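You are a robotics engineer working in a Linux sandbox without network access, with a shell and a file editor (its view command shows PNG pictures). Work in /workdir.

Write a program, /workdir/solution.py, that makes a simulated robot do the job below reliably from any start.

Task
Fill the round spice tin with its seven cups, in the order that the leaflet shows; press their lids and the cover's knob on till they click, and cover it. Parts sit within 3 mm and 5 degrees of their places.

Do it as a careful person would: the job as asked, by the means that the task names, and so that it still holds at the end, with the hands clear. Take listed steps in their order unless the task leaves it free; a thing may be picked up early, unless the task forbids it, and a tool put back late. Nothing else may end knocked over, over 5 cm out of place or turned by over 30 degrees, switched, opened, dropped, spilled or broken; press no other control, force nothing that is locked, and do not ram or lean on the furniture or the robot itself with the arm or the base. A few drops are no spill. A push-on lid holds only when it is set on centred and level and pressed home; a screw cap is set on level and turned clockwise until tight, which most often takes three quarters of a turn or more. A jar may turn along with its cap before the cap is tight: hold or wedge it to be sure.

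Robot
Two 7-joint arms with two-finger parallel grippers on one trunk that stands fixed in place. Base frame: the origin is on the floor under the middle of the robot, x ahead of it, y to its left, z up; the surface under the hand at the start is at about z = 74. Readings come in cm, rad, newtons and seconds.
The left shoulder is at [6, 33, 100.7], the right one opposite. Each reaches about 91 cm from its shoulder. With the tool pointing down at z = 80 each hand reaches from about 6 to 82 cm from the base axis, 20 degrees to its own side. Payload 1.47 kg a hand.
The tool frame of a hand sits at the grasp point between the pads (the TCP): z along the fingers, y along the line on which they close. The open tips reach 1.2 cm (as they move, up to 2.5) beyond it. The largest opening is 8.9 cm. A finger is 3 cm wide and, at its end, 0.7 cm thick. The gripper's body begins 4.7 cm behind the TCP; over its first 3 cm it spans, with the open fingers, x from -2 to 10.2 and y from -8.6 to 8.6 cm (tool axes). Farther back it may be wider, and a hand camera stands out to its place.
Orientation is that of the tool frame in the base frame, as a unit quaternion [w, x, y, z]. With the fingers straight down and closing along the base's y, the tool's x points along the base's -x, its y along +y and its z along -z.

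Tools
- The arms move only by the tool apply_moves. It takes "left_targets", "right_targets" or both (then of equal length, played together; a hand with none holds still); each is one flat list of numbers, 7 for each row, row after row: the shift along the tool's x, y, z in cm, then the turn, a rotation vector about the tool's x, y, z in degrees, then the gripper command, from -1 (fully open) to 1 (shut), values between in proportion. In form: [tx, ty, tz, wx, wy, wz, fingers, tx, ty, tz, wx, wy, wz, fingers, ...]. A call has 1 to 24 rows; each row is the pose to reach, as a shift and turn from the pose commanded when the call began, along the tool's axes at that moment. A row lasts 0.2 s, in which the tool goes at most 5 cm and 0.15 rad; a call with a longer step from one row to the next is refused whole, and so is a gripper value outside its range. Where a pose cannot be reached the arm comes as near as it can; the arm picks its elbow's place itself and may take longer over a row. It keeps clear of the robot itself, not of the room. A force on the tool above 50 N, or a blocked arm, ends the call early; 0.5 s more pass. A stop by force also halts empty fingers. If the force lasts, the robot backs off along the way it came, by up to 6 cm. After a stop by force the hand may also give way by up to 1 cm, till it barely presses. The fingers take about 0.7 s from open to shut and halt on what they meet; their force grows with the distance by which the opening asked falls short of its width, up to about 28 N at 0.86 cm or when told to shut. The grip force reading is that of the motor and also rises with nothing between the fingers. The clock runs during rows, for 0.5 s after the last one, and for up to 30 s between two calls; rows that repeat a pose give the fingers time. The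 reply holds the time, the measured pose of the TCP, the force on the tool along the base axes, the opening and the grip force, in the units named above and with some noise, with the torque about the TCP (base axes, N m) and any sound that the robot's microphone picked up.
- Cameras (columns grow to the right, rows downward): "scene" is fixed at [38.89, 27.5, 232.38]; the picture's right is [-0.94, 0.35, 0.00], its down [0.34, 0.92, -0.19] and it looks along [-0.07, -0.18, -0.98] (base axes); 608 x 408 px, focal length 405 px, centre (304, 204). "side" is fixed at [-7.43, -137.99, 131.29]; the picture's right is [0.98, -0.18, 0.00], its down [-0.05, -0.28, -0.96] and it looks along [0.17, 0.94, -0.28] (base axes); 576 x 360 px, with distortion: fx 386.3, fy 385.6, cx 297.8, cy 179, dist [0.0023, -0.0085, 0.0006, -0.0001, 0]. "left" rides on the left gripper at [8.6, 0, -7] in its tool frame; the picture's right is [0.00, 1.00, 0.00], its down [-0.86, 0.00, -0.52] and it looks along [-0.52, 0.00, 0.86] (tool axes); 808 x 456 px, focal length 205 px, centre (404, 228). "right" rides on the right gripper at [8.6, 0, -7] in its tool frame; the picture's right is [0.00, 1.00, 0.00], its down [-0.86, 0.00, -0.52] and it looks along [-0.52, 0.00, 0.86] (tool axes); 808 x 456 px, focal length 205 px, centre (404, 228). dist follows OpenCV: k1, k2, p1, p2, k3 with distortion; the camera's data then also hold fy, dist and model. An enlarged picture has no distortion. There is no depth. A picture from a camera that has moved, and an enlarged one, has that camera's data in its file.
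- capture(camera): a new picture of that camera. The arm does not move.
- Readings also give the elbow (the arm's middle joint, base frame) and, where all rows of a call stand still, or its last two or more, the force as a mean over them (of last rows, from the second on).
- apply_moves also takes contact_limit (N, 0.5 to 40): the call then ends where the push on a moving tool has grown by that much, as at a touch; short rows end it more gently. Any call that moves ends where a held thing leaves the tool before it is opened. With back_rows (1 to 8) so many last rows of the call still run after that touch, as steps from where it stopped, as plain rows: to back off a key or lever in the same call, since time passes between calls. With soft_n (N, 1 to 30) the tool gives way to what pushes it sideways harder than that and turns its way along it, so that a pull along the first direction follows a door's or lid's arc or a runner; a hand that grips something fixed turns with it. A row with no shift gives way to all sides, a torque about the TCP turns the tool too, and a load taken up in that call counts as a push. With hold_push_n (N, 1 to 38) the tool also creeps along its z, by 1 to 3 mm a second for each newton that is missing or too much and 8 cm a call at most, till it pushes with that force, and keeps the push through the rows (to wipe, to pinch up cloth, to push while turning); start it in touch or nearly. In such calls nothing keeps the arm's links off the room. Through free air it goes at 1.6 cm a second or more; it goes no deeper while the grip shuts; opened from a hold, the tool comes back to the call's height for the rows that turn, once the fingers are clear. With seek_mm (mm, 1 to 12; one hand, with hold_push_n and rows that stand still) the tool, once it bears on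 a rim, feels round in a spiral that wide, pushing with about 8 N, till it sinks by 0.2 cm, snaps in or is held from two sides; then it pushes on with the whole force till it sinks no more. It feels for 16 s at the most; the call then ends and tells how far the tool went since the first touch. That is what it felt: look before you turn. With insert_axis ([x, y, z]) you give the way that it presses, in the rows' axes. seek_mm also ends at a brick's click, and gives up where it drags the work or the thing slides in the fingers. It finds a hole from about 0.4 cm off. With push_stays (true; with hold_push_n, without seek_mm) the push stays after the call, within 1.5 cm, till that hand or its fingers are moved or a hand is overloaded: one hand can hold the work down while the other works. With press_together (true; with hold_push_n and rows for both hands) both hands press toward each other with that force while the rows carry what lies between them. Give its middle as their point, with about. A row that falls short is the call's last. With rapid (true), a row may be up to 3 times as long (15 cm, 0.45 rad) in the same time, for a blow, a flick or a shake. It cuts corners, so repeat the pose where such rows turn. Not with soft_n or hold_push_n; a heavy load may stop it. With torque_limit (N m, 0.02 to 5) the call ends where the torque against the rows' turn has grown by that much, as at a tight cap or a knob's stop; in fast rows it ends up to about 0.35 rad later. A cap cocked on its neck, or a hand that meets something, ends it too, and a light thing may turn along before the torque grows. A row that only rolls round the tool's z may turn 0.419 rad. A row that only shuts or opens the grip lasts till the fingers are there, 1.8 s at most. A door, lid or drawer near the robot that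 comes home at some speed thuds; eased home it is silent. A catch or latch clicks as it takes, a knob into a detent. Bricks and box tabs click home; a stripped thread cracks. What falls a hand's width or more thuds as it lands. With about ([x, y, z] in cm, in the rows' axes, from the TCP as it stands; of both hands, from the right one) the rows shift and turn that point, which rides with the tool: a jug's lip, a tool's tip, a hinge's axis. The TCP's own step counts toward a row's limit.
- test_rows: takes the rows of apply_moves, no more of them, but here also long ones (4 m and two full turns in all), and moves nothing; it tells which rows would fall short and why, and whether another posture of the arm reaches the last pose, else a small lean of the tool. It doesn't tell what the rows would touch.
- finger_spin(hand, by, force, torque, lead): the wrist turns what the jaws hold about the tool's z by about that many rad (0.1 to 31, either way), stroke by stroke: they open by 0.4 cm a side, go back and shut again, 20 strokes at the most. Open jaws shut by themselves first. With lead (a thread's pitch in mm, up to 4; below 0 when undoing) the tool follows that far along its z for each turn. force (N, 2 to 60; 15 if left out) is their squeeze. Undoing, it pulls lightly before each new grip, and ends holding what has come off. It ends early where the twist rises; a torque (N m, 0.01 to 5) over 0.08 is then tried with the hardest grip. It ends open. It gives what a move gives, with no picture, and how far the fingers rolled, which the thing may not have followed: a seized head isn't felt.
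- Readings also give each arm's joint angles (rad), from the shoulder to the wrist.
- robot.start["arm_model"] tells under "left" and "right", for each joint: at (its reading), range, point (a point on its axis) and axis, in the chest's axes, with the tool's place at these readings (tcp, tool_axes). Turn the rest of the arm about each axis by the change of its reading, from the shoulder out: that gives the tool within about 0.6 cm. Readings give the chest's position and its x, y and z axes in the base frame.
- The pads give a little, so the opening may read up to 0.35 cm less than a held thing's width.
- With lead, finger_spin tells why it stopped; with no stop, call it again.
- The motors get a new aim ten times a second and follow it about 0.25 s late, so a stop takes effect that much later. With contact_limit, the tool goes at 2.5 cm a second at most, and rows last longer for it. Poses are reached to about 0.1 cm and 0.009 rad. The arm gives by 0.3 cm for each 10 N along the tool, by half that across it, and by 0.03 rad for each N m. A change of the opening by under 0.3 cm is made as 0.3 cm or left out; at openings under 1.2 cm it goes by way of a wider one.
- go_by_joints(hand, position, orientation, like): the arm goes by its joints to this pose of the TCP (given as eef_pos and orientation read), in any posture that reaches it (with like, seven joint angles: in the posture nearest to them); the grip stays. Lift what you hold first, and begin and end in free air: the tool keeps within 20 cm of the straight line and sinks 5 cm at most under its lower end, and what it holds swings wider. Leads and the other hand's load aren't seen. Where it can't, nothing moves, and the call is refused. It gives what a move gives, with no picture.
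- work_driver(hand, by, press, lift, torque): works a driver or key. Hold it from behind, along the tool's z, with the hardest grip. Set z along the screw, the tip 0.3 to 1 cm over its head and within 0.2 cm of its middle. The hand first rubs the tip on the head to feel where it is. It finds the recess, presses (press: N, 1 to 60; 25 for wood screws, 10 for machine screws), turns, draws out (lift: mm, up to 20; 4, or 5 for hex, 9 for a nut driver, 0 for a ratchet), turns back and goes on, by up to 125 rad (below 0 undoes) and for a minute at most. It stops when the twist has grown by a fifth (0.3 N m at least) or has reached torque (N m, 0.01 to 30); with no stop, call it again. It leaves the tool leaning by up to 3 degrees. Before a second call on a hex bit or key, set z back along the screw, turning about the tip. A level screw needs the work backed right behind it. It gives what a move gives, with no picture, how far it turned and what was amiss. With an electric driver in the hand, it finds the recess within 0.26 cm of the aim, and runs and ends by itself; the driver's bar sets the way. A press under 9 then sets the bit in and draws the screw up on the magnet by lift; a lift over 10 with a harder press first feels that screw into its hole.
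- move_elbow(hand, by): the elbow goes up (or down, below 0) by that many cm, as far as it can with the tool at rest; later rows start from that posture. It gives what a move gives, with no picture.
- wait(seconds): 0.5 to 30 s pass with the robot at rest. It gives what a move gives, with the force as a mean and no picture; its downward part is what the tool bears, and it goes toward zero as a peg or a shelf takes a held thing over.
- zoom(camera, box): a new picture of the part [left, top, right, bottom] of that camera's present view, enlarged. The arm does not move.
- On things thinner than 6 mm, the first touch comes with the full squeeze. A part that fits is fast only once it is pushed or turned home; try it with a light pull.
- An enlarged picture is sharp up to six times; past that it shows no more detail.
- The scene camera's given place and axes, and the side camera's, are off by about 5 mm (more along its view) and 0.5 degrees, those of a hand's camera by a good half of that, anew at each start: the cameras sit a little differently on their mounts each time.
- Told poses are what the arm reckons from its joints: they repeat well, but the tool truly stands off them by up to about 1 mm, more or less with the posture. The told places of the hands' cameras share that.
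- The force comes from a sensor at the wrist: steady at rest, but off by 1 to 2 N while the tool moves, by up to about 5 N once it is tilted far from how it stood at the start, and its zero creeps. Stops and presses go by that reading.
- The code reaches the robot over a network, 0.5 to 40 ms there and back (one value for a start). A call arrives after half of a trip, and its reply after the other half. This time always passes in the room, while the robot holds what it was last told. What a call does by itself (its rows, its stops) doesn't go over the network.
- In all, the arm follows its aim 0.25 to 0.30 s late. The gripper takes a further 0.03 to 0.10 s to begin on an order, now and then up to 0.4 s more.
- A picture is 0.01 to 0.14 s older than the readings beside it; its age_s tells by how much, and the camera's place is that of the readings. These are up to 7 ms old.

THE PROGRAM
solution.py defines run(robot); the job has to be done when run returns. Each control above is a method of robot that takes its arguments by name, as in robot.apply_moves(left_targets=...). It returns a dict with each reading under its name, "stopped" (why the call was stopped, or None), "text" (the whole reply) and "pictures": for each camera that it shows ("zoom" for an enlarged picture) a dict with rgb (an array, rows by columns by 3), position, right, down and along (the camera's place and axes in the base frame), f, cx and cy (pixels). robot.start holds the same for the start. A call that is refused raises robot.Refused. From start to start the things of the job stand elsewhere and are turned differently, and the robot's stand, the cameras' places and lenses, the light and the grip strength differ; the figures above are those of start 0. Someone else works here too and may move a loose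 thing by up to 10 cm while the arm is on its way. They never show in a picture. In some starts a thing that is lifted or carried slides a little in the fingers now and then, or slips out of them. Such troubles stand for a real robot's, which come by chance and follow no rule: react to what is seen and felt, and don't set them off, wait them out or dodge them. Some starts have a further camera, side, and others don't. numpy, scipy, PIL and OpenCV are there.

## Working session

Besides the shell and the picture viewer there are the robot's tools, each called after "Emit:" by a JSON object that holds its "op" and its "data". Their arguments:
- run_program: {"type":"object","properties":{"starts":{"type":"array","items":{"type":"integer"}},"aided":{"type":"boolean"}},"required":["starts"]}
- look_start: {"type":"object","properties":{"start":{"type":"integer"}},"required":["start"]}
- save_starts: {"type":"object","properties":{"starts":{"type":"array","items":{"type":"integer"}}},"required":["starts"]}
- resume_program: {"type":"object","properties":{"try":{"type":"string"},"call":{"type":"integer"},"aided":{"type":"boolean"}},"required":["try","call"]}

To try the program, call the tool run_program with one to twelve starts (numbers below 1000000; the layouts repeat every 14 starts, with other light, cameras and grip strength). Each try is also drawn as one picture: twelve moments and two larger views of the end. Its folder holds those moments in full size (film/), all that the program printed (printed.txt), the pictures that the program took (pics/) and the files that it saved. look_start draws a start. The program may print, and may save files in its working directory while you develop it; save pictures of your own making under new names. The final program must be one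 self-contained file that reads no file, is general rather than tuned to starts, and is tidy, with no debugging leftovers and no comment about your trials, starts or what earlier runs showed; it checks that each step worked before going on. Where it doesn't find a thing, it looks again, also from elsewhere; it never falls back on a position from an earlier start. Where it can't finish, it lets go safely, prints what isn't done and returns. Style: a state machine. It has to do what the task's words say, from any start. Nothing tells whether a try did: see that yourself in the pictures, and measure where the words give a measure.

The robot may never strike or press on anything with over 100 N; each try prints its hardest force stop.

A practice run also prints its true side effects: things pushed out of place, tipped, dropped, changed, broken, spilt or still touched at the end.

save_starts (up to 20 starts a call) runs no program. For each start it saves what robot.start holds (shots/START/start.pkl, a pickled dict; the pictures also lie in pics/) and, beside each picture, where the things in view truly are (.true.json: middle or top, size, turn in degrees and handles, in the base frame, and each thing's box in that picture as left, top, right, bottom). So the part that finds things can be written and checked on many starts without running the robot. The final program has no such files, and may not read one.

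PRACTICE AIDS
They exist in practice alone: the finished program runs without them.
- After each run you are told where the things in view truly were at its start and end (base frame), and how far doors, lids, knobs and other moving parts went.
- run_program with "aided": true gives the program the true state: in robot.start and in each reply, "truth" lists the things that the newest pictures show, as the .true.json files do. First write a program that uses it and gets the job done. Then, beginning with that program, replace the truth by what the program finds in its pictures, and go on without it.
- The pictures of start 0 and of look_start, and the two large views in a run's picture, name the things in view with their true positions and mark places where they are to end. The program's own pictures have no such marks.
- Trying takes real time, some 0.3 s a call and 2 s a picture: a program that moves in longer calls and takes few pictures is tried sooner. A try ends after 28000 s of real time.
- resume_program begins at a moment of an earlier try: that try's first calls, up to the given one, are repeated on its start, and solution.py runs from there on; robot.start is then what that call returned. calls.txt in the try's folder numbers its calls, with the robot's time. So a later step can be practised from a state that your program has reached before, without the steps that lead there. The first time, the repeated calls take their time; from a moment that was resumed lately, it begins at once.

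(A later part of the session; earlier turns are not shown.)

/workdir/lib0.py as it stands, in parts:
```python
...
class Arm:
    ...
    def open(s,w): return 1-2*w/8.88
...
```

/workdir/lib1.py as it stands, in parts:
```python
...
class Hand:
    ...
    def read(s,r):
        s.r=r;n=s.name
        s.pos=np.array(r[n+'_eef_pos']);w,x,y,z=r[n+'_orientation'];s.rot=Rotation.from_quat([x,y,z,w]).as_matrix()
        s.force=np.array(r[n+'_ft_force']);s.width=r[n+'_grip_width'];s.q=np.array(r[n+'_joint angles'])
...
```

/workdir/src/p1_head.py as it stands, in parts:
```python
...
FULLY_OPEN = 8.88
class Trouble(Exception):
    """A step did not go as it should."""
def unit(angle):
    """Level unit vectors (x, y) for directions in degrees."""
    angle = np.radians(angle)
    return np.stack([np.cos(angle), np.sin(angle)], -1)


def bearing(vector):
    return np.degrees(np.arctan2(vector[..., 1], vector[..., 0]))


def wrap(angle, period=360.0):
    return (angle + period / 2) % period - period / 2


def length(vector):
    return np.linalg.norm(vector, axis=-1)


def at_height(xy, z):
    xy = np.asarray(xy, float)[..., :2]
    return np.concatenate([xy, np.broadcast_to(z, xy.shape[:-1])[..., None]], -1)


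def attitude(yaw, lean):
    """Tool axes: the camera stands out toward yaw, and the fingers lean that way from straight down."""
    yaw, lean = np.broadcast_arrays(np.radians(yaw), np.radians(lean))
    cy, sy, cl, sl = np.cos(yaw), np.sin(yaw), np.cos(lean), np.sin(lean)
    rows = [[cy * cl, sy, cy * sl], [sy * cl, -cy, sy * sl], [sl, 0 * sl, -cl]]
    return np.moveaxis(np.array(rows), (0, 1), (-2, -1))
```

```bash
cd /workdir; cat > src/p2_chain.py <<'EOF'

# ---------------------------------------------------------------------------------------------
# The arms

class Chain:
    """The kinematics of one arm. Its postures keep the elbow turned in, away from what is beside the robot."""

    def __init__(self, start, side):
        model = start["arm_model"][side]
        origin, chest = np.array(start["chest position"]), np.array(start["chest axes"])
        self.side = 1 if side == "left" else -1
        self.rest = np.array(model["at"])
        self.limits = np.array(model["range"]) + [0.12, -0.12]
        self.points = origin + np.array(model["point"]) @ chest
        self.axes = np.array(model["axis"]) @ chest
        self.axes /= length(self.axes)[:, None]
        self.tcp = origin + np.array(model["tcp"]) @ chest
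        self.tool = (np.array(model["tool_axes"]) @ chest).T
        self.shoulder = self.points[1]

    def heading(self, point):
        return bearing(np.asarray(point)[..., :2] - self.shoulder[:2])

    def reach(self, point):
        return length(np.asarray(point)[..., :2] - self.shoulder[:2])

    def forward(self, joints):
        """For rows of joint angles: the TCP, the tool's axes, and each joint's point and axis."""
        count = len(joints)
        rot, shift = np.tile(np.eye(3), (count, 1, 1)), np.zeros((count, 3))
        points, axes = np.zeros((2, count, 7, 3))
        for i in range(7):
            points[:, i], axes[:, i] = rot @ self.points[i] + shift, rot @ self.axes[i]
            turn = Rotation.from_rotvec(axes[:, i] * (joints[:, [i]] - self.rest[i])).as_matrix()
            rot = turn @ rot
            shift = np.einsum("nij,nj->ni", turn, shift - points[:, i]) + points[:, i]
        return rot @ self.tcp + shift, rot @ self.tool, points, axes

    def solve(self, poses):
        """For rows of poses (x, y, z, yaw, lean): the joint angles, and whether they reach the pose with ease."""
        poses = np.atleast_2d(poses)
        pos, rot = poses[:, :3], attitude(poses[:, 3], poses[:, 4])
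        heading = self.heading(pos)
        joints = np.tile([-1.5, -0.55, 1.6, 1.6, 0.5, 1.0, 0.0], (len(poses), 1))
        joints[:, 0] -= self.side * np.radians(heading)
        joints[:, 6] += self.side * np.radians(wrap(poses[:, 3] - heading))
        jac = np.zeros((len(poses), 14, 7))
        for _ in range(24):
            tcp, tool, points, axes = self.forward(joints)
            miss = np.c_[(pos - tcp) / 50, Rotation.from_matrix(rot @ tool.transpose(0, 2, 1)).as_rotvec()]
            jac[:, :6] = np.concatenate([np.cross(axes, tcp[:, None] - points) / 50, axes], 2).transpose(0, 2, 1)
            swivel = 0.02 * (0.45 - axes[:, 3, 2])
            jac[:, 6, :3] = 0.02 * np.cross(axes[:, :3], axes[:, [3]])[..., 2]
            excess = np.clip(joints, *(self.limits + [0.15, -0.15]).T) - joints
            weight = 0.03 * (excess != 0) + [0, 0, 0, 0, 0.004, 0, 0]
            excess[:, 4] = -joints[:, 4]
            jac[:, 7:] = weight[:, None] * np.eye(7)
            gradient = np.einsum("nij,ni->nj", jac, np.c_[miss, swivel, weight * excess])
            step = np.linalg.solve(jac.transpose(0, 2, 1) @ jac + 1e-4 * np.eye(7), gradient[..., None])[..., 0]
            joints += step / np.maximum(1, length(step) / 0.4)[:, None]
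        within = ((joints > self.limits[:, 0]) & (joints < self.limits[:, 1])).all(1)
        return joints, within & (length(miss) < 0.004) & (joints[:, 3] > 0.62)

EOF
cat > tmp/ik.py <<'EOF'
exec(open('src/p1_head.py').read());exec(open('src/p2_chain.py').read())
import pickle,time
np.set_printoptions(precision=2,suppress=True,linewidth=190)
d=pickle.load(open('shots/0/start.pkl','rb'))
C=Chain(d,'right');print(C.axes)
C=Chain(d,'left')
for z in (78,110):
    for y in (-20,0,20,35,55):
        xs=np.arange(30,85,8.);P=np.c_[xs,xs*0+y,xs*0+z]
        t=time.time();q,ok=C.solve(np.c_[P,C.heading(P),0*xs]);t=time.time()-t
        _,_,p,a=C.forward(q)
        print(z,y,np.where(ok,(p[:,3]+11*a[:,3])[:,1],np.nan).round(1),np.where(ok,q[:,0],np.nan),np.where(ok,p[:,3,2],np.nan).round(),round(t,3))
for side,h,dy in (('left',-30,0),('left',-30,30),('left',-30,-30),('left',20,0)):
  C=Chain(d,side)
  for z in (77,90):
    print(side,h,dy,'q6,q5 for z',z)
    rs=np.arange(50,90,4.)
    for lean in (0,15,30,45):
        P=at_height(C.shoulder[:2]+rs[:,None]*unit(h),z)
        q,ok=C.solve(np.c_[P,rs*0+h+dy,rs*0+lean])
        print(lean,np.where(ok,q[:,5],np.nan),np.where(ok,q[:,4],np.nan))
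EOF
python tmp/ik.py
```

```text
[[ 0.    0.    1.  ]
 [-0.91  0.41  0.  ]
 [-0.13 -0.29  0.95]
 [-0.51  0.84  0.18]
 [ 0.82  0.54 -0.17]
 [-0.55  0.84  0.  ]
 [ 0.    0.   -1.  ]]
78 -20 [13.8 13.7 14.2 16.2  nan  nan  nan] [-1.43 -1.65 -1.87 -2.13   nan   nan   nan] [120. 117. 114. 106.  nan  nan  nan] 0.022
78 0 [23.3 21.8 21.2 21.3 22.5  nan  nan] [-0.97 -1.36 -1.7  -1.98 -2.23   nan   nan] [126. 125. 123. 119. 115.  nan  nan] 0.019
78 20 [31.7 28.6 27.5 27.6 28.6 30.8  nan] [-0.47 -1.13 -1.66 -2.05 -2.33 -2.57   nan] [128. 127. 126. 123. 120. 115.  nan] 0.019
78 35 [30.1 30.8 31.2 32.1 33.7 36.2  nan] [-0.86 -1.4  -1.92 -2.29 -2.55 -2.76   nan] [127. 128. 126. 124. 121. 116.  nan] 0.019
78 55 [34.  36.1 38.  38.8 38.6  nan  nan] [-2.12 -2.4  -2.65 -2.8  -2.87   nan   nan] [128. 127. 125. 122. 117.  nan  nan] 0.019
110 -20 [20.8 19.4  nan  nan  nan  nan  nan] [-1.43 -1.84   nan   nan   nan   nan   nan] [124. 120.  nan  nan  nan  nan  nan] 0.019
110 0 [32.8 29.9 27.9 27.3  nan  nan  nan] [-0.38 -0.82 -1.39 -1.98   nan   nan   nan] [127. 128. 127. 124.  nan  nan  nan] 0.019
110 20 [29.9 29.8 29.9 30.7 32.6  nan  nan] [-0.53 -0.72 -1.07 -1.64 -2.3    nan   nan] [122. 126. 127. 127. 124.  nan  nan] 0.019
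110 35 [17.7 24.2 28.3 31.7 35.5  nan  nan] [-1.14 -1.12 -1.34 -1.82 -2.45   nan   nan] [120. 125. 127. 127. 125.  nan  nan] 0.019
110 55 [20.2 26.2 31.8 37.2  nan  nan  nan] [-1.81 -1.84 -2.1  -2.59   nan   nan   nan] [125. 127. 128. 126.  nan  nan  nan] 0.019
left -30 0 q6,q5 for z 77
0 [0.74 0.79 0.86 0.93 1.03 1.17  nan  nan  nan  nan] [0.66 0.62 0.59 0.55 0.52 0.48  nan  nan  nan  nan]
15 [0.41 0.44 0.49 0.54 0.6  0.68 0.79 0.98  nan  nan] [1.05 0.96 0.87 0.8  0.72 0.65 0.59 0.51  nan  nan]
30 [0.31 0.29 0.27 0.27 0.28 0.31 0.37 0.45 0.6   nan] [1.9  1.77 1.61 1.44 1.26 1.08 0.92 0.77 0.62  nan]
45 [-0.85 -0.77 -0.69 -0.6   0.27  0.22  0.18  0.16  0.19   nan] [-0.4  -0.45 -0.5  -0.58  2.24  2.07  1.82  1.49  1.11   nan]
left -30 0 q6,q5 for z 90
0 [1.04 1.08 1.13 1.2  1.29 1.46  nan  nan  nan  nan] [0.52 0.5  0.49 0.48 0.46 0.45  nan  nan  nan  nan]
15 [0.69 0.71 0.75 0.79 0.85 0.92 1.03  nan  nan  nan] [0.69 0.67 0.65 0.62 0.59 0.55 0.52  nan  nan  nan]
30 [0.35 0.37 0.39 0.42 0.46 0.5  0.57 0.65 0.8   nan] [1.09 1.05 0.99 0.93 0.86 0.79 0.72 0.64 0.55  nan]
45 [-0.35 -0.5   0.26  0.24  0.23  0.22  0.23  0.26  0.33  0.45] [ 0.05 -1.11  1.87  1.77  1.63  1.46  1.26  1.06  0.87  0.68]
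left -30 30 q6,q5 for z 77
0 [0.74 0.79 0.86 0.93 1.03 1.17  nan  nan  nan  nan] [0.66 0.62 0.59 0.55 0.52 0.48  nan  nan  nan  nan]
15 [0.34 0.4  0.46 0.52 0.6  0.7  0.83  nan  nan  nan] [0.71 0.65 0.59 0.54 0.49 0.44 0.39  nan  nan  nan]
30 [-0.11 -0.04  0.03  0.11  0.19  0.29  0.39  0.53   nan   nan] [0.06 0.22 0.31 0.33 0.31 0.27 0.24 0.21  nan  nan]
45 [-0.42 -0.35 -0.28 -0.2  -0.13 -0.04  0.06  0.18  0.33   nan] [ 0.39  0.38  0.38  0.33  0.21  0.01 -0.19 -0.25 -0.19   nan]
left -30 30 q6,q5 for z 90
0 [1.04 1.08 1.13 1.2  1.29 1.46  nan  nan  nan  nan] [0.52 0.5  0.49 0.48 0.46 0.45  nan  nan  nan  nan]
15 [0.67 0.7  0.74 0.8  0.86 0.95 1.08  nan  nan  nan] [0.48 0.46 0.45 0.43 0.4  0.38 0.35  nan  nan  nan]
30 [0.29 0.31 0.35 0.4  0.46 0.53 0.62 0.74  nan  nan] [0.33 0.32 0.31 0.3  0.28 0.26 0.23 0.21  nan  nan]
45 [-0.07 -0.04 -0.01  0.04  0.1   0.16  0.24  0.34  0.47   nan] [-0.02 -0.03 -0.06 -0.08 -0.1  -0.11 -0.1  -0.09 -0.07   nan]
left -30 -30 q6,q5 for z 77
0 [0.74 0.79 0.86 0.93 1.03 1.17  nan  nan  nan  nan] [0.66 0.62 0.59 0.55 0.52 0.48  nan  nan  nan  nan]
15 [0.57 0.6  0.64 0.68 0.73 0.81 0.91  nan  nan  nan] [1.14 1.07 0.99 0.92 0.86 0.79 0.72  nan  nan  nan]
30 [0.62 0.61 0.6  0.61 0.61 0.63 0.67 0.73  nan  nan] [1.7  1.63 1.55 1.46 1.37 1.27 1.16 1.04  nan  nan]
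45 [0.83 0.8  0.76 0.73 0.7  0.67 0.65 0.64 0.65  nan] [2.1  2.06 2.02 1.96 1.89 1.81 1.7  1.58 1.41  nan]
left -30 -30 q6,q5 for z 90
0 [1.04 1.08 1.13 1.2  1.29 1.46  nan  nan  nan  nan] [0.52 0.5  0.49 0.48 0.46 0.45  nan  nan  nan  nan]
15 [0.83 0.85 0.88 0.91 0.97 1.04 1.14  nan  nan  nan] [0.82 0.8  0.77 0.75 0.71 0.68 0.64  nan  nan  nan]
30 [0.73 0.73 0.73 0.74 0.76 0.79 0.84 0.91  nan  nan] [1.25 1.22 1.19 1.15 1.1  1.04 0.98 0.9   nan  nan]
45 [0.8  0.78 0.76 0.75 0.73 0.72 0.72 0.73 0.76  nan] [1.71 1.69 1.67 1.63 1.58 1.52 1.45 1.36 1.24  nan]
left 20 0 q6,q5 for z 77
0 [0.74 0.81 0.91 1.02  nan  nan  nan  nan  nan  nan] [0.66 0.65 0.71 0.77  nan  nan  nan  nan  nan  nan]
15 [0.41 0.44 0.5  0.6  0.7   nan  nan  nan  nan  nan] [1.05 0.96 0.9  0.92 0.94  nan  nan  nan  nan  nan]
30 [0.31 0.29 0.27 0.29 0.36 0.44 0.52  nan  nan  nan] [1.9  1.77 1.61 1.47 1.37 1.3  1.23  nan  nan  nan]
45 [-0.87 -0.8  -0.74  0.32  0.29  0.29  0.3    nan   nan   nan] [-0.43 -0.51 -0.61  2.37  2.24  2.07  1.9    nan   nan   nan]
left 20 0 q6,q5 for z 90
0 [1.04 1.08 1.14 1.25  nan  nan  nan  nan  nan  nan] [0.52 0.5  0.5  0.62  nan  nan  nan  nan  nan  nan]
15 [0.69 0.71 0.75 0.79 0.89 1.01  nan  nan  nan  nan] [0.69 0.67 0.65 0.62 0.69 0.78  nan  nan  nan  nan]
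30 [0.35 0.37 0.39 0.42 0.46 0.56 0.66  nan  nan  nan] [1.09 1.05 0.99 0.93 0.86 0.91 0.96  nan  nan  nan]
45 [-0.35 -0.51  0.26  0.24  0.23  0.24  0.32  0.4    nan   nan] [ 0.05 -1.11  1.87  1.77  1.63  1.48  1.4   1.33   nan   nan]
```

```bash
cd /workdir; python - <<'EOF'
s=open('src/p2_chain.py').read()
s=s.replace("swivel = 0.02 * (0.45 - axes[:, 3, 2])","swivel = 0.02 * (0.45 * self.side - axes[:, 3, 2])")
s+='''    def line(self, poses):
        """Close-set poses along straight lines through the given ones; the wrist rolls within its range."""
        poses = np.array(poses, float)
        heading = self.heading(poses)
        poses[:, 3] = heading + wrap(poses[:, 3] - heading)
        legs = [poses[:1]]
        for a, b in zip(poses, poses[1:]):
            count = int(max(length(b[:3] - a[:3]) / 2.5, length(b[3:] - a[3:]) / 12)) + 1
            legs.append(np.linspace(a, b, count + 1)[1:])
        return np.vstack(legs)

    def stages(self, poses, joints):
        """The poses to stop at so that moves by the joints keep the tool on the path and level."""
        rot = attitude(poses[:, 3], poses[:, 4])
        stops = [0]
        while stops[-1] < len(poses) - 1:
            first = stops[-1]
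            for last in range(len(poses) - 1, first, -1):
                tcp, tool, _, _ = self.forward(np.linspace(joints[first], joints[last], 9))
                fine = np.linspace(first, last, 60)
                path = np.column_stack([np.interp(fine, np.arange(len(poses)), v) for v in np.c_[poses[:, :3], rot[:, 2]].T])
                stray = np.maximum(length(tcp[:, None] - path[:, :3]) / 1.5, length(tool[:, None, 2] - path[:, 3:]) / 0.06)
                if stray.min(1).max() < 1:
                    break
            stops.append(last)
        return stops[1:]

'''
open('src/p2_chain.py','w').write(s)
EOF
cat > src/p3_arm.py <<'EOF'

class Arm(Chain):
    """One arm with its gripper and camera. A pose is (x, y, z, yaw, lean)."""

    def __init__(self, robot, side):
        super().__init__(robot.start, side)
        self.robot, self.name = robot, side
        self.mount_error = np.zeros(6)
        self.read(robot.start)
        self.opening = self.width
        self.aim, self.aim_rot = self.pos, self.rot
        self.yaw, self.lean = float(bearing(self.rot[:2, 1]) + 90), 0.0

    @property
    def pose(self):
        return np.r_[self.aim, self.yaw, self.lean]

    def read(self, reply):
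        w, x, y, z = reply[self.name + "_orientation"]
        self.pos, self.rot = np.array(reply[self.name + "_eef_pos"]), Rotation.from_quat([x, y, z, w]).as_matrix()
        self.force = np.array(reply[self.name + "_ft_force"])
        self.width = reply[self.name + "_grip_width"]
        self.joints = np.array(reply[self.name + "_joint angles"])

    def settle(self, reply):
        """Take in a reply. After a stop the robot's aim is the pose that it got to."""
        self.read(reply)
        if reply["stopped"] or "out of reach" in reply["text"]:
            self.aim, self.aim_rot = self.pos, self.rot
            return False
        return True

    def follow(self, poses):
        """Travel through free air along close-set poses."""
        joints, _ = self.solve(poses)
        joints[0] = self.joints
        for stop in self.stages(poses, joints):
            pos, (yaw, lean) = poses[stop, :3], poses[stop, 3:]
            x, y, z, w = Rotation.from_matrix(attitude(yaw, lean)).as_quat()
            try:
                reply = self.robot.go_by_joints(hand=self.name, position=pos.tolist(), orientation=[w, x, y, z],
                                                like=joints[stop].tolist())
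            except self.robot.Refused as refusal:
                raise Trouble(f"the {self.name} arm cannot go there: {refusal}")
            self.aim, self.aim_rot, self.yaw, self.lean = pos, attitude(yaw, lean), yaw, lean
            if not self.settle(reply):
                raise Trouble(f"the {self.name} arm was stopped on its way: {reply['stopped']}")
            LOG.append((self.name, poses[stop].round(1), (self.joints - joints[stop]).round(2), (self.pos - pos).round(2)))

    def move(self, pos=None, opening=None, step=3.0, rest=0, **options):
        """Move in a straight line with the attitude kept. Returns whether the move ran to its end."""
        pos = self.aim if pos is None else np.array(pos, float)
        self.opening = self.opening if opening is None else opening
        rot = attitude(self.yaw, self.lean)
        change = np.r_[(pos - self.aim) @ self.aim_rot, Rotation.from_matrix(self.aim_rot.T @ rot).as_rotvec(degrees=True)]
        count = int(min(24 - rest, max(length(change[:3]) / step, length(change[3:]) / 6) + 1))
        shares = np.minimum(1, np.arange(1, count + rest + 1) / count)
        rows = np.c_[shares[:, None] * change, np.full(len(shares), np.clip(1 - 2 * self.opening / FULLY_OPEN, -1, 1))]
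        self.reply = self.robot.apply_moves(**{self.name + "_targets": rows.ravel().tolist()}, **options)
        self.aim, self.aim_rot = pos, rot
        return self.settle(self.reply)

EOF
cat > exp.py <<'EOF'
import pickle
np.set_printoptions(precision=2,suppress=True,linewidth=170)
LOG=[]
def run(robot):
    L=Arm(robot,'left');R=Arm(robot,'right');out=[]
    def go(a,p):
        P=a.line([a.pose,p]);ok=a.solve(P)[1]
        if not ok[1:].all(): print('unreachable',a.name,p,ok.astype(int))
        a.follow(P)
    def snap(a):
        r=robot.zoom(camera=a.name,box=[167,0,641,268]);out.append(dict(r['pictures']['zoom'],arm=a.name,pos=a.pos,rot=a.rot))
    go(L,[28,33,106,0,0]);
    for a in (R,L):
        s=a.side
        for p in ([46,18*s,112,-140*s,0],[48,27*s,110,-80*s,0],[42,25*s,108,0,10],[62,10*s,108,-15*s,28],[60,26*s,108,20*s,20]):
            go(a,p);snap(a)
        if a is L:
            go(a,[60,20,106,0,55]);snap(a)
        go(a,[28,33*s,106,0,0])
    pickle.dump(out,open('views.pkl','wb'))
    print(len(LOG),'max dq',np.max([abs(l[2]) for l in LOG],0),'max dp',np.max([abs(l[3]) for l in LOG],0))
    with open('log.txt','w') as f:
        for l in LOG: print(*l,file=f)
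EOF
cat src/p1_head.py src/p2_chain.py src/p3_arm.py exp.py > solution.py; python - <<'EOF'
import pickle
for s in range(14):
    d=pickle.load(open(f'/workdir/shots/{s}/start.pkl','rb'));print(s,d['left_eef_pos'],d['left_orientation'],d['right_eef_pos'],d['left_elbow'])
print(d.keys())
EOF
```

```text
0 [37.86, 10.07, 109.22] [-0.001, -0.002, 1.0, 0.001] [43.12, -16.8, 106.77] [3.91, 35.49, 130.3]
1 [44.11, 13.85, 101.53] [-0.001, 0.001, 1.0, 0.001] [44.85, -36.18, 100.71] [7.0, 34.4, 130.4]
2 [44.68, 11.86, 102.52] [-0.001, 0.001, 1.0, 0.0] [40.48, -22.48, 105.41] [7.68, 32.9, 130.39]
3 [44.1, 14.17, 101.33] [-0.001, -0.001, 1.0, 0.001] [40.38, -32.03, 109.18] [7.28, 35.21, 130.39]
4 [42.13, 19.12, 106.58] [0.0, -0.001, 1.0, 0.0] [45.07, -10.09, 103.87] [3.11, 36.5, 130.1]
5 [39.15, 24.7, 109.53] [0.0, 0.0, 1.0, 0.001] [44.91, -11.16, 100.69] [3.11, 46.1, 127.29]
6 [43.31, 31.27, 102.04] [0.0, 0.0, 1.0, 0.0] [45.23, -9.9, 100.26] [9.4, 55.78, 119.5]
7 [43.0, 17.12, 102.42] [0.0, 0.002, 1.0, -0.001] [42.43, -18.38, 108.33] [7.5, 40.68, 129.41]
8 [37.48, 11.19, 109.02] [0.0, 0.001, 1.0, 0.0] [42.31, -18.75, 106.6] [3.99, 37.41, 130.1]
9 [42.01, 33.05, 105.42] [0.001, 0.0, 1.0, 0.0] [37.95, -9.59, 108.18] [17.4, 6.9, 109.5]
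10 [41.13, 21.23, 103.52] [0.0, -0.001, 1.0, 0.0] [45.27, -9.61, 105.04] [10.7, 50.79, 124.1]
11 [42.9, 17.45, 106.2] [0.0, -0.001, 1.0, 0.0] [42.88, -17.39, 102.93] [5.3, 37.7, 130.11]
12 [43.92, 14.54, 104.92] [0.0, 0.0, 1.0, 0.0] [42.36, -18.67, 107.6] [6.5, 35.2, 130.42]
13 [39.21, 24.55, 109.26] [0.001, 0.0, 1.0, 0.0] [43.49, -15.8, 105.17] [4.02, 47.3, 126.71]
dict_keys(['stopped', 'text', 'clock', 'left_eef_pos', 'left_orientation', 'left_ft_force', 'left_wrist_torque', 'left_grip_width', 'left_gripper_force', 'left_joint angles', 'left_elbow', 'right_eef_pos', 'right_orientation', 'right_ft_force', 'right_wrist_torque', 'right_grip_width', 'right_gripper_force', 'right_joint angles', 'right_elbow', 'chest position', 'chest axes', 'pictures', 'arm_model'])
```

Emit:
{"op": "run_program", "data": {"starts": [0,2], "aided": true}}

```text
start 0: the program ran to its end; ended at 45 s after 38 calls; force stops 0; side effects: none; picture: runs/009_start0/film.png
truly, at the start (base frame, cm): turmeric cup middle [49.8, 9.3, 76.0], turned 69.0 degrees; chilli powder cup middle [79.5, -31.6, 76.0], turned 130.0 degrees; urad dal cup middle [47.4, -14.9, 76.0], turned -18.0 degrees; mustard seed cup middle [48.1, -7.6, 76.0], turned 92.0 degrees; masoor dal cup middle [61.7, -30.0, 76.0], turned 100.0 degrees; cardamom cup middle [34.7, -10.8, 76.0], turned -34.0 degrees; cumin cup middle [48.3, 0.2, 76.0], turned 101.0 degrees; big steel cover middle [71.0, 25.7, 75.2], turned 87.0 degrees; window cup lid middle [53.9, 17.6, 75.0], turned -72.0 degrees; window cup lid middle [41.6, 15.5, 75.0], turned 76.0 degrees; window cup lid middle [53.8, 30.5, 75.0], turned 179.0 degrees; window cup lid middle [91.5, -23.9, 75.0], turned -48.0 degrees; window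 cup lid middle [63.1, -22.3, 75.0], turned -81.0 degrees; window cup lid middle [71.2, -23.0, 75.0], turned -25.0 degrees; window cup lid middle [62.6, -11.9, 75.0], turned -179.0 degrees; black cover knob middle [76.0, -16.4, 75.4], turned -174.0 degrees
truly, at the end (base frame, cm): turmeric cup middle [49.8, 9.3, 76.0], turned 69.0 degrees; chilli powder cup middle [79.5, -31.6, 76.0], turned 130.0 degrees; urad dal cup middle [47.4, -14.9, 76.0], turned -18.0 degrees; mustard seed cup middle [48.1, -7.6, 76.0], turned 92.0 degrees; masoor dal cup middle [61.7, -30.0, 76.0], turned 100.0 degrees; cardamom cup middle [34.7, -10.8, 76.0], turned -34.0 degrees; cumin cup middle [48.3, 0.2, 76.0], turned 101.0 degrees; big steel cover middle [71.0, 25.7, 75.2], turned 87.0 degrees; window cup lid middle [53.9, 17.6, 75.0], turned -72.0 degrees; window cup lid middle [41.6, 15.5, 75.0], turned 76.0 degrees; window cup lid middle [53.8, 30.5, 75.0], turned 179.0 degrees; window cup lid middle [91.5, -23.9, 75.0], turned -48.0 degrees; window cup lid middle [63.1, -22.3, 75.0], turned -81.0 degrees; window cup lid middle [71.2, -23.0, 75.0], turned -25.0 degrees; window cup lid middle [62.6, -11.9, 75.0], turned -179.0 degrees; black cover knob middle [76.0, -16.4, 75.4], turned -174.0 degrees
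27 max dq [0.09 0.07 0.06 0.01 0.07 0.03 0.06] max dp [0.06 0.1  0.06]

start 2: the program ran to its end; ended at 45 s after 38 calls; force stops 0; side effects: none; picture: runs/009_start2/film.png
truly, at the start (base frame, cm): turmeric cup middle [45.0, -11.0, 76.0], turned 144.0 degrees; chilli powder cup middle [91.5, -15.7, 76.0], turned 138.0 degrees; urad dal cup middle [51.5, -28.6, 76.0], turned -176.0 degrees; mustard seed cup middle [42.3, 15.1, 76.0], turned -86.0 degrees; masoor dal cup middle [56.0, -19.0, 76.0], turned -145.0 degrees; cardamom cup middle [54.3, -10.8, 76.0], turned 84.0 degrees; cumin cup middle [35.0, -26.2, 76.0], turned 4.0 degrees; big steel cover middle [66.3, 28.9, 75.2], turned 92.0 degrees; window cup lid middle [33.9, 15.9, 75.0], turned 35.0 degrees; window cup lid middle [36.0, 36.4, 75.0], turned -145.0 degrees; window cup lid middle [47.2, 36.8, 75.0], turned 143.0 degrees; window cup lid middle [66.4, -18.6, 75.0], turned 60.0 degrees; window cup lid middle [69.8, -30.3, 75.0], turned 42.0 degrees; window cup lid middle [75.7, -14.6, 75.0], turned 105.0 degrees; window cup lid middle [44.1, -20.8, 75.0], turned -72.0 degrees; black cover knob middle [89.3, -29.8, 75.4], turned -98.0 degrees
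truly, at the end (base frame, cm): turmeric cup middle [45.0, -11.0, 76.0], turned 144.0 degrees; chilli powder cup middle [91.5, -15.7, 76.0], turned 138.0 degrees; urad dal cup middle [51.5, -28.6, 76.0], turned -176.0 degrees; mustard seed cup middle [42.3, 15.1, 76.0], turned -86.0 degrees; masoor dal cup middle [56.0, -19.0, 76.0], turned -145.0 degrees; cardamom cup middle [54.3, -10.8, 76.0], turned 84.0 degrees; cumin cup middle [35.0, -26.2, 76.0], turned 4.0 degrees; big steel cover middle [66.3, 28.9, 75.2], turned 92.0 degrees; window cup lid middle [33.9, 15.9, 75.0], turned 35.0 degrees; window cup lid middle [36.0, 36.4, 75.0], turned -145.0 degrees; window cup lid middle [47.2, 36.8, 75.0], turned 143.0 degrees; window cup lid middle [66.4, -18.6, 75.0], turned 60.0 degrees; window cup lid middle [69.8, -30.3, 75.0], turned 42.0 degrees; window cup lid middle [75.7, -14.6, 75.0], turned 105.0 degrees; window cup lid middle [44.1, -20.8, 75.0], turned -72.0 degrees; black cover knob middle [89.3, -29.8, 75.4], turned -98.0 degrees
27 max dq [0.09 0.08 0.05 0.01 0.07 0.03 0.06] max dp [0.08 0.13 0.06]
```

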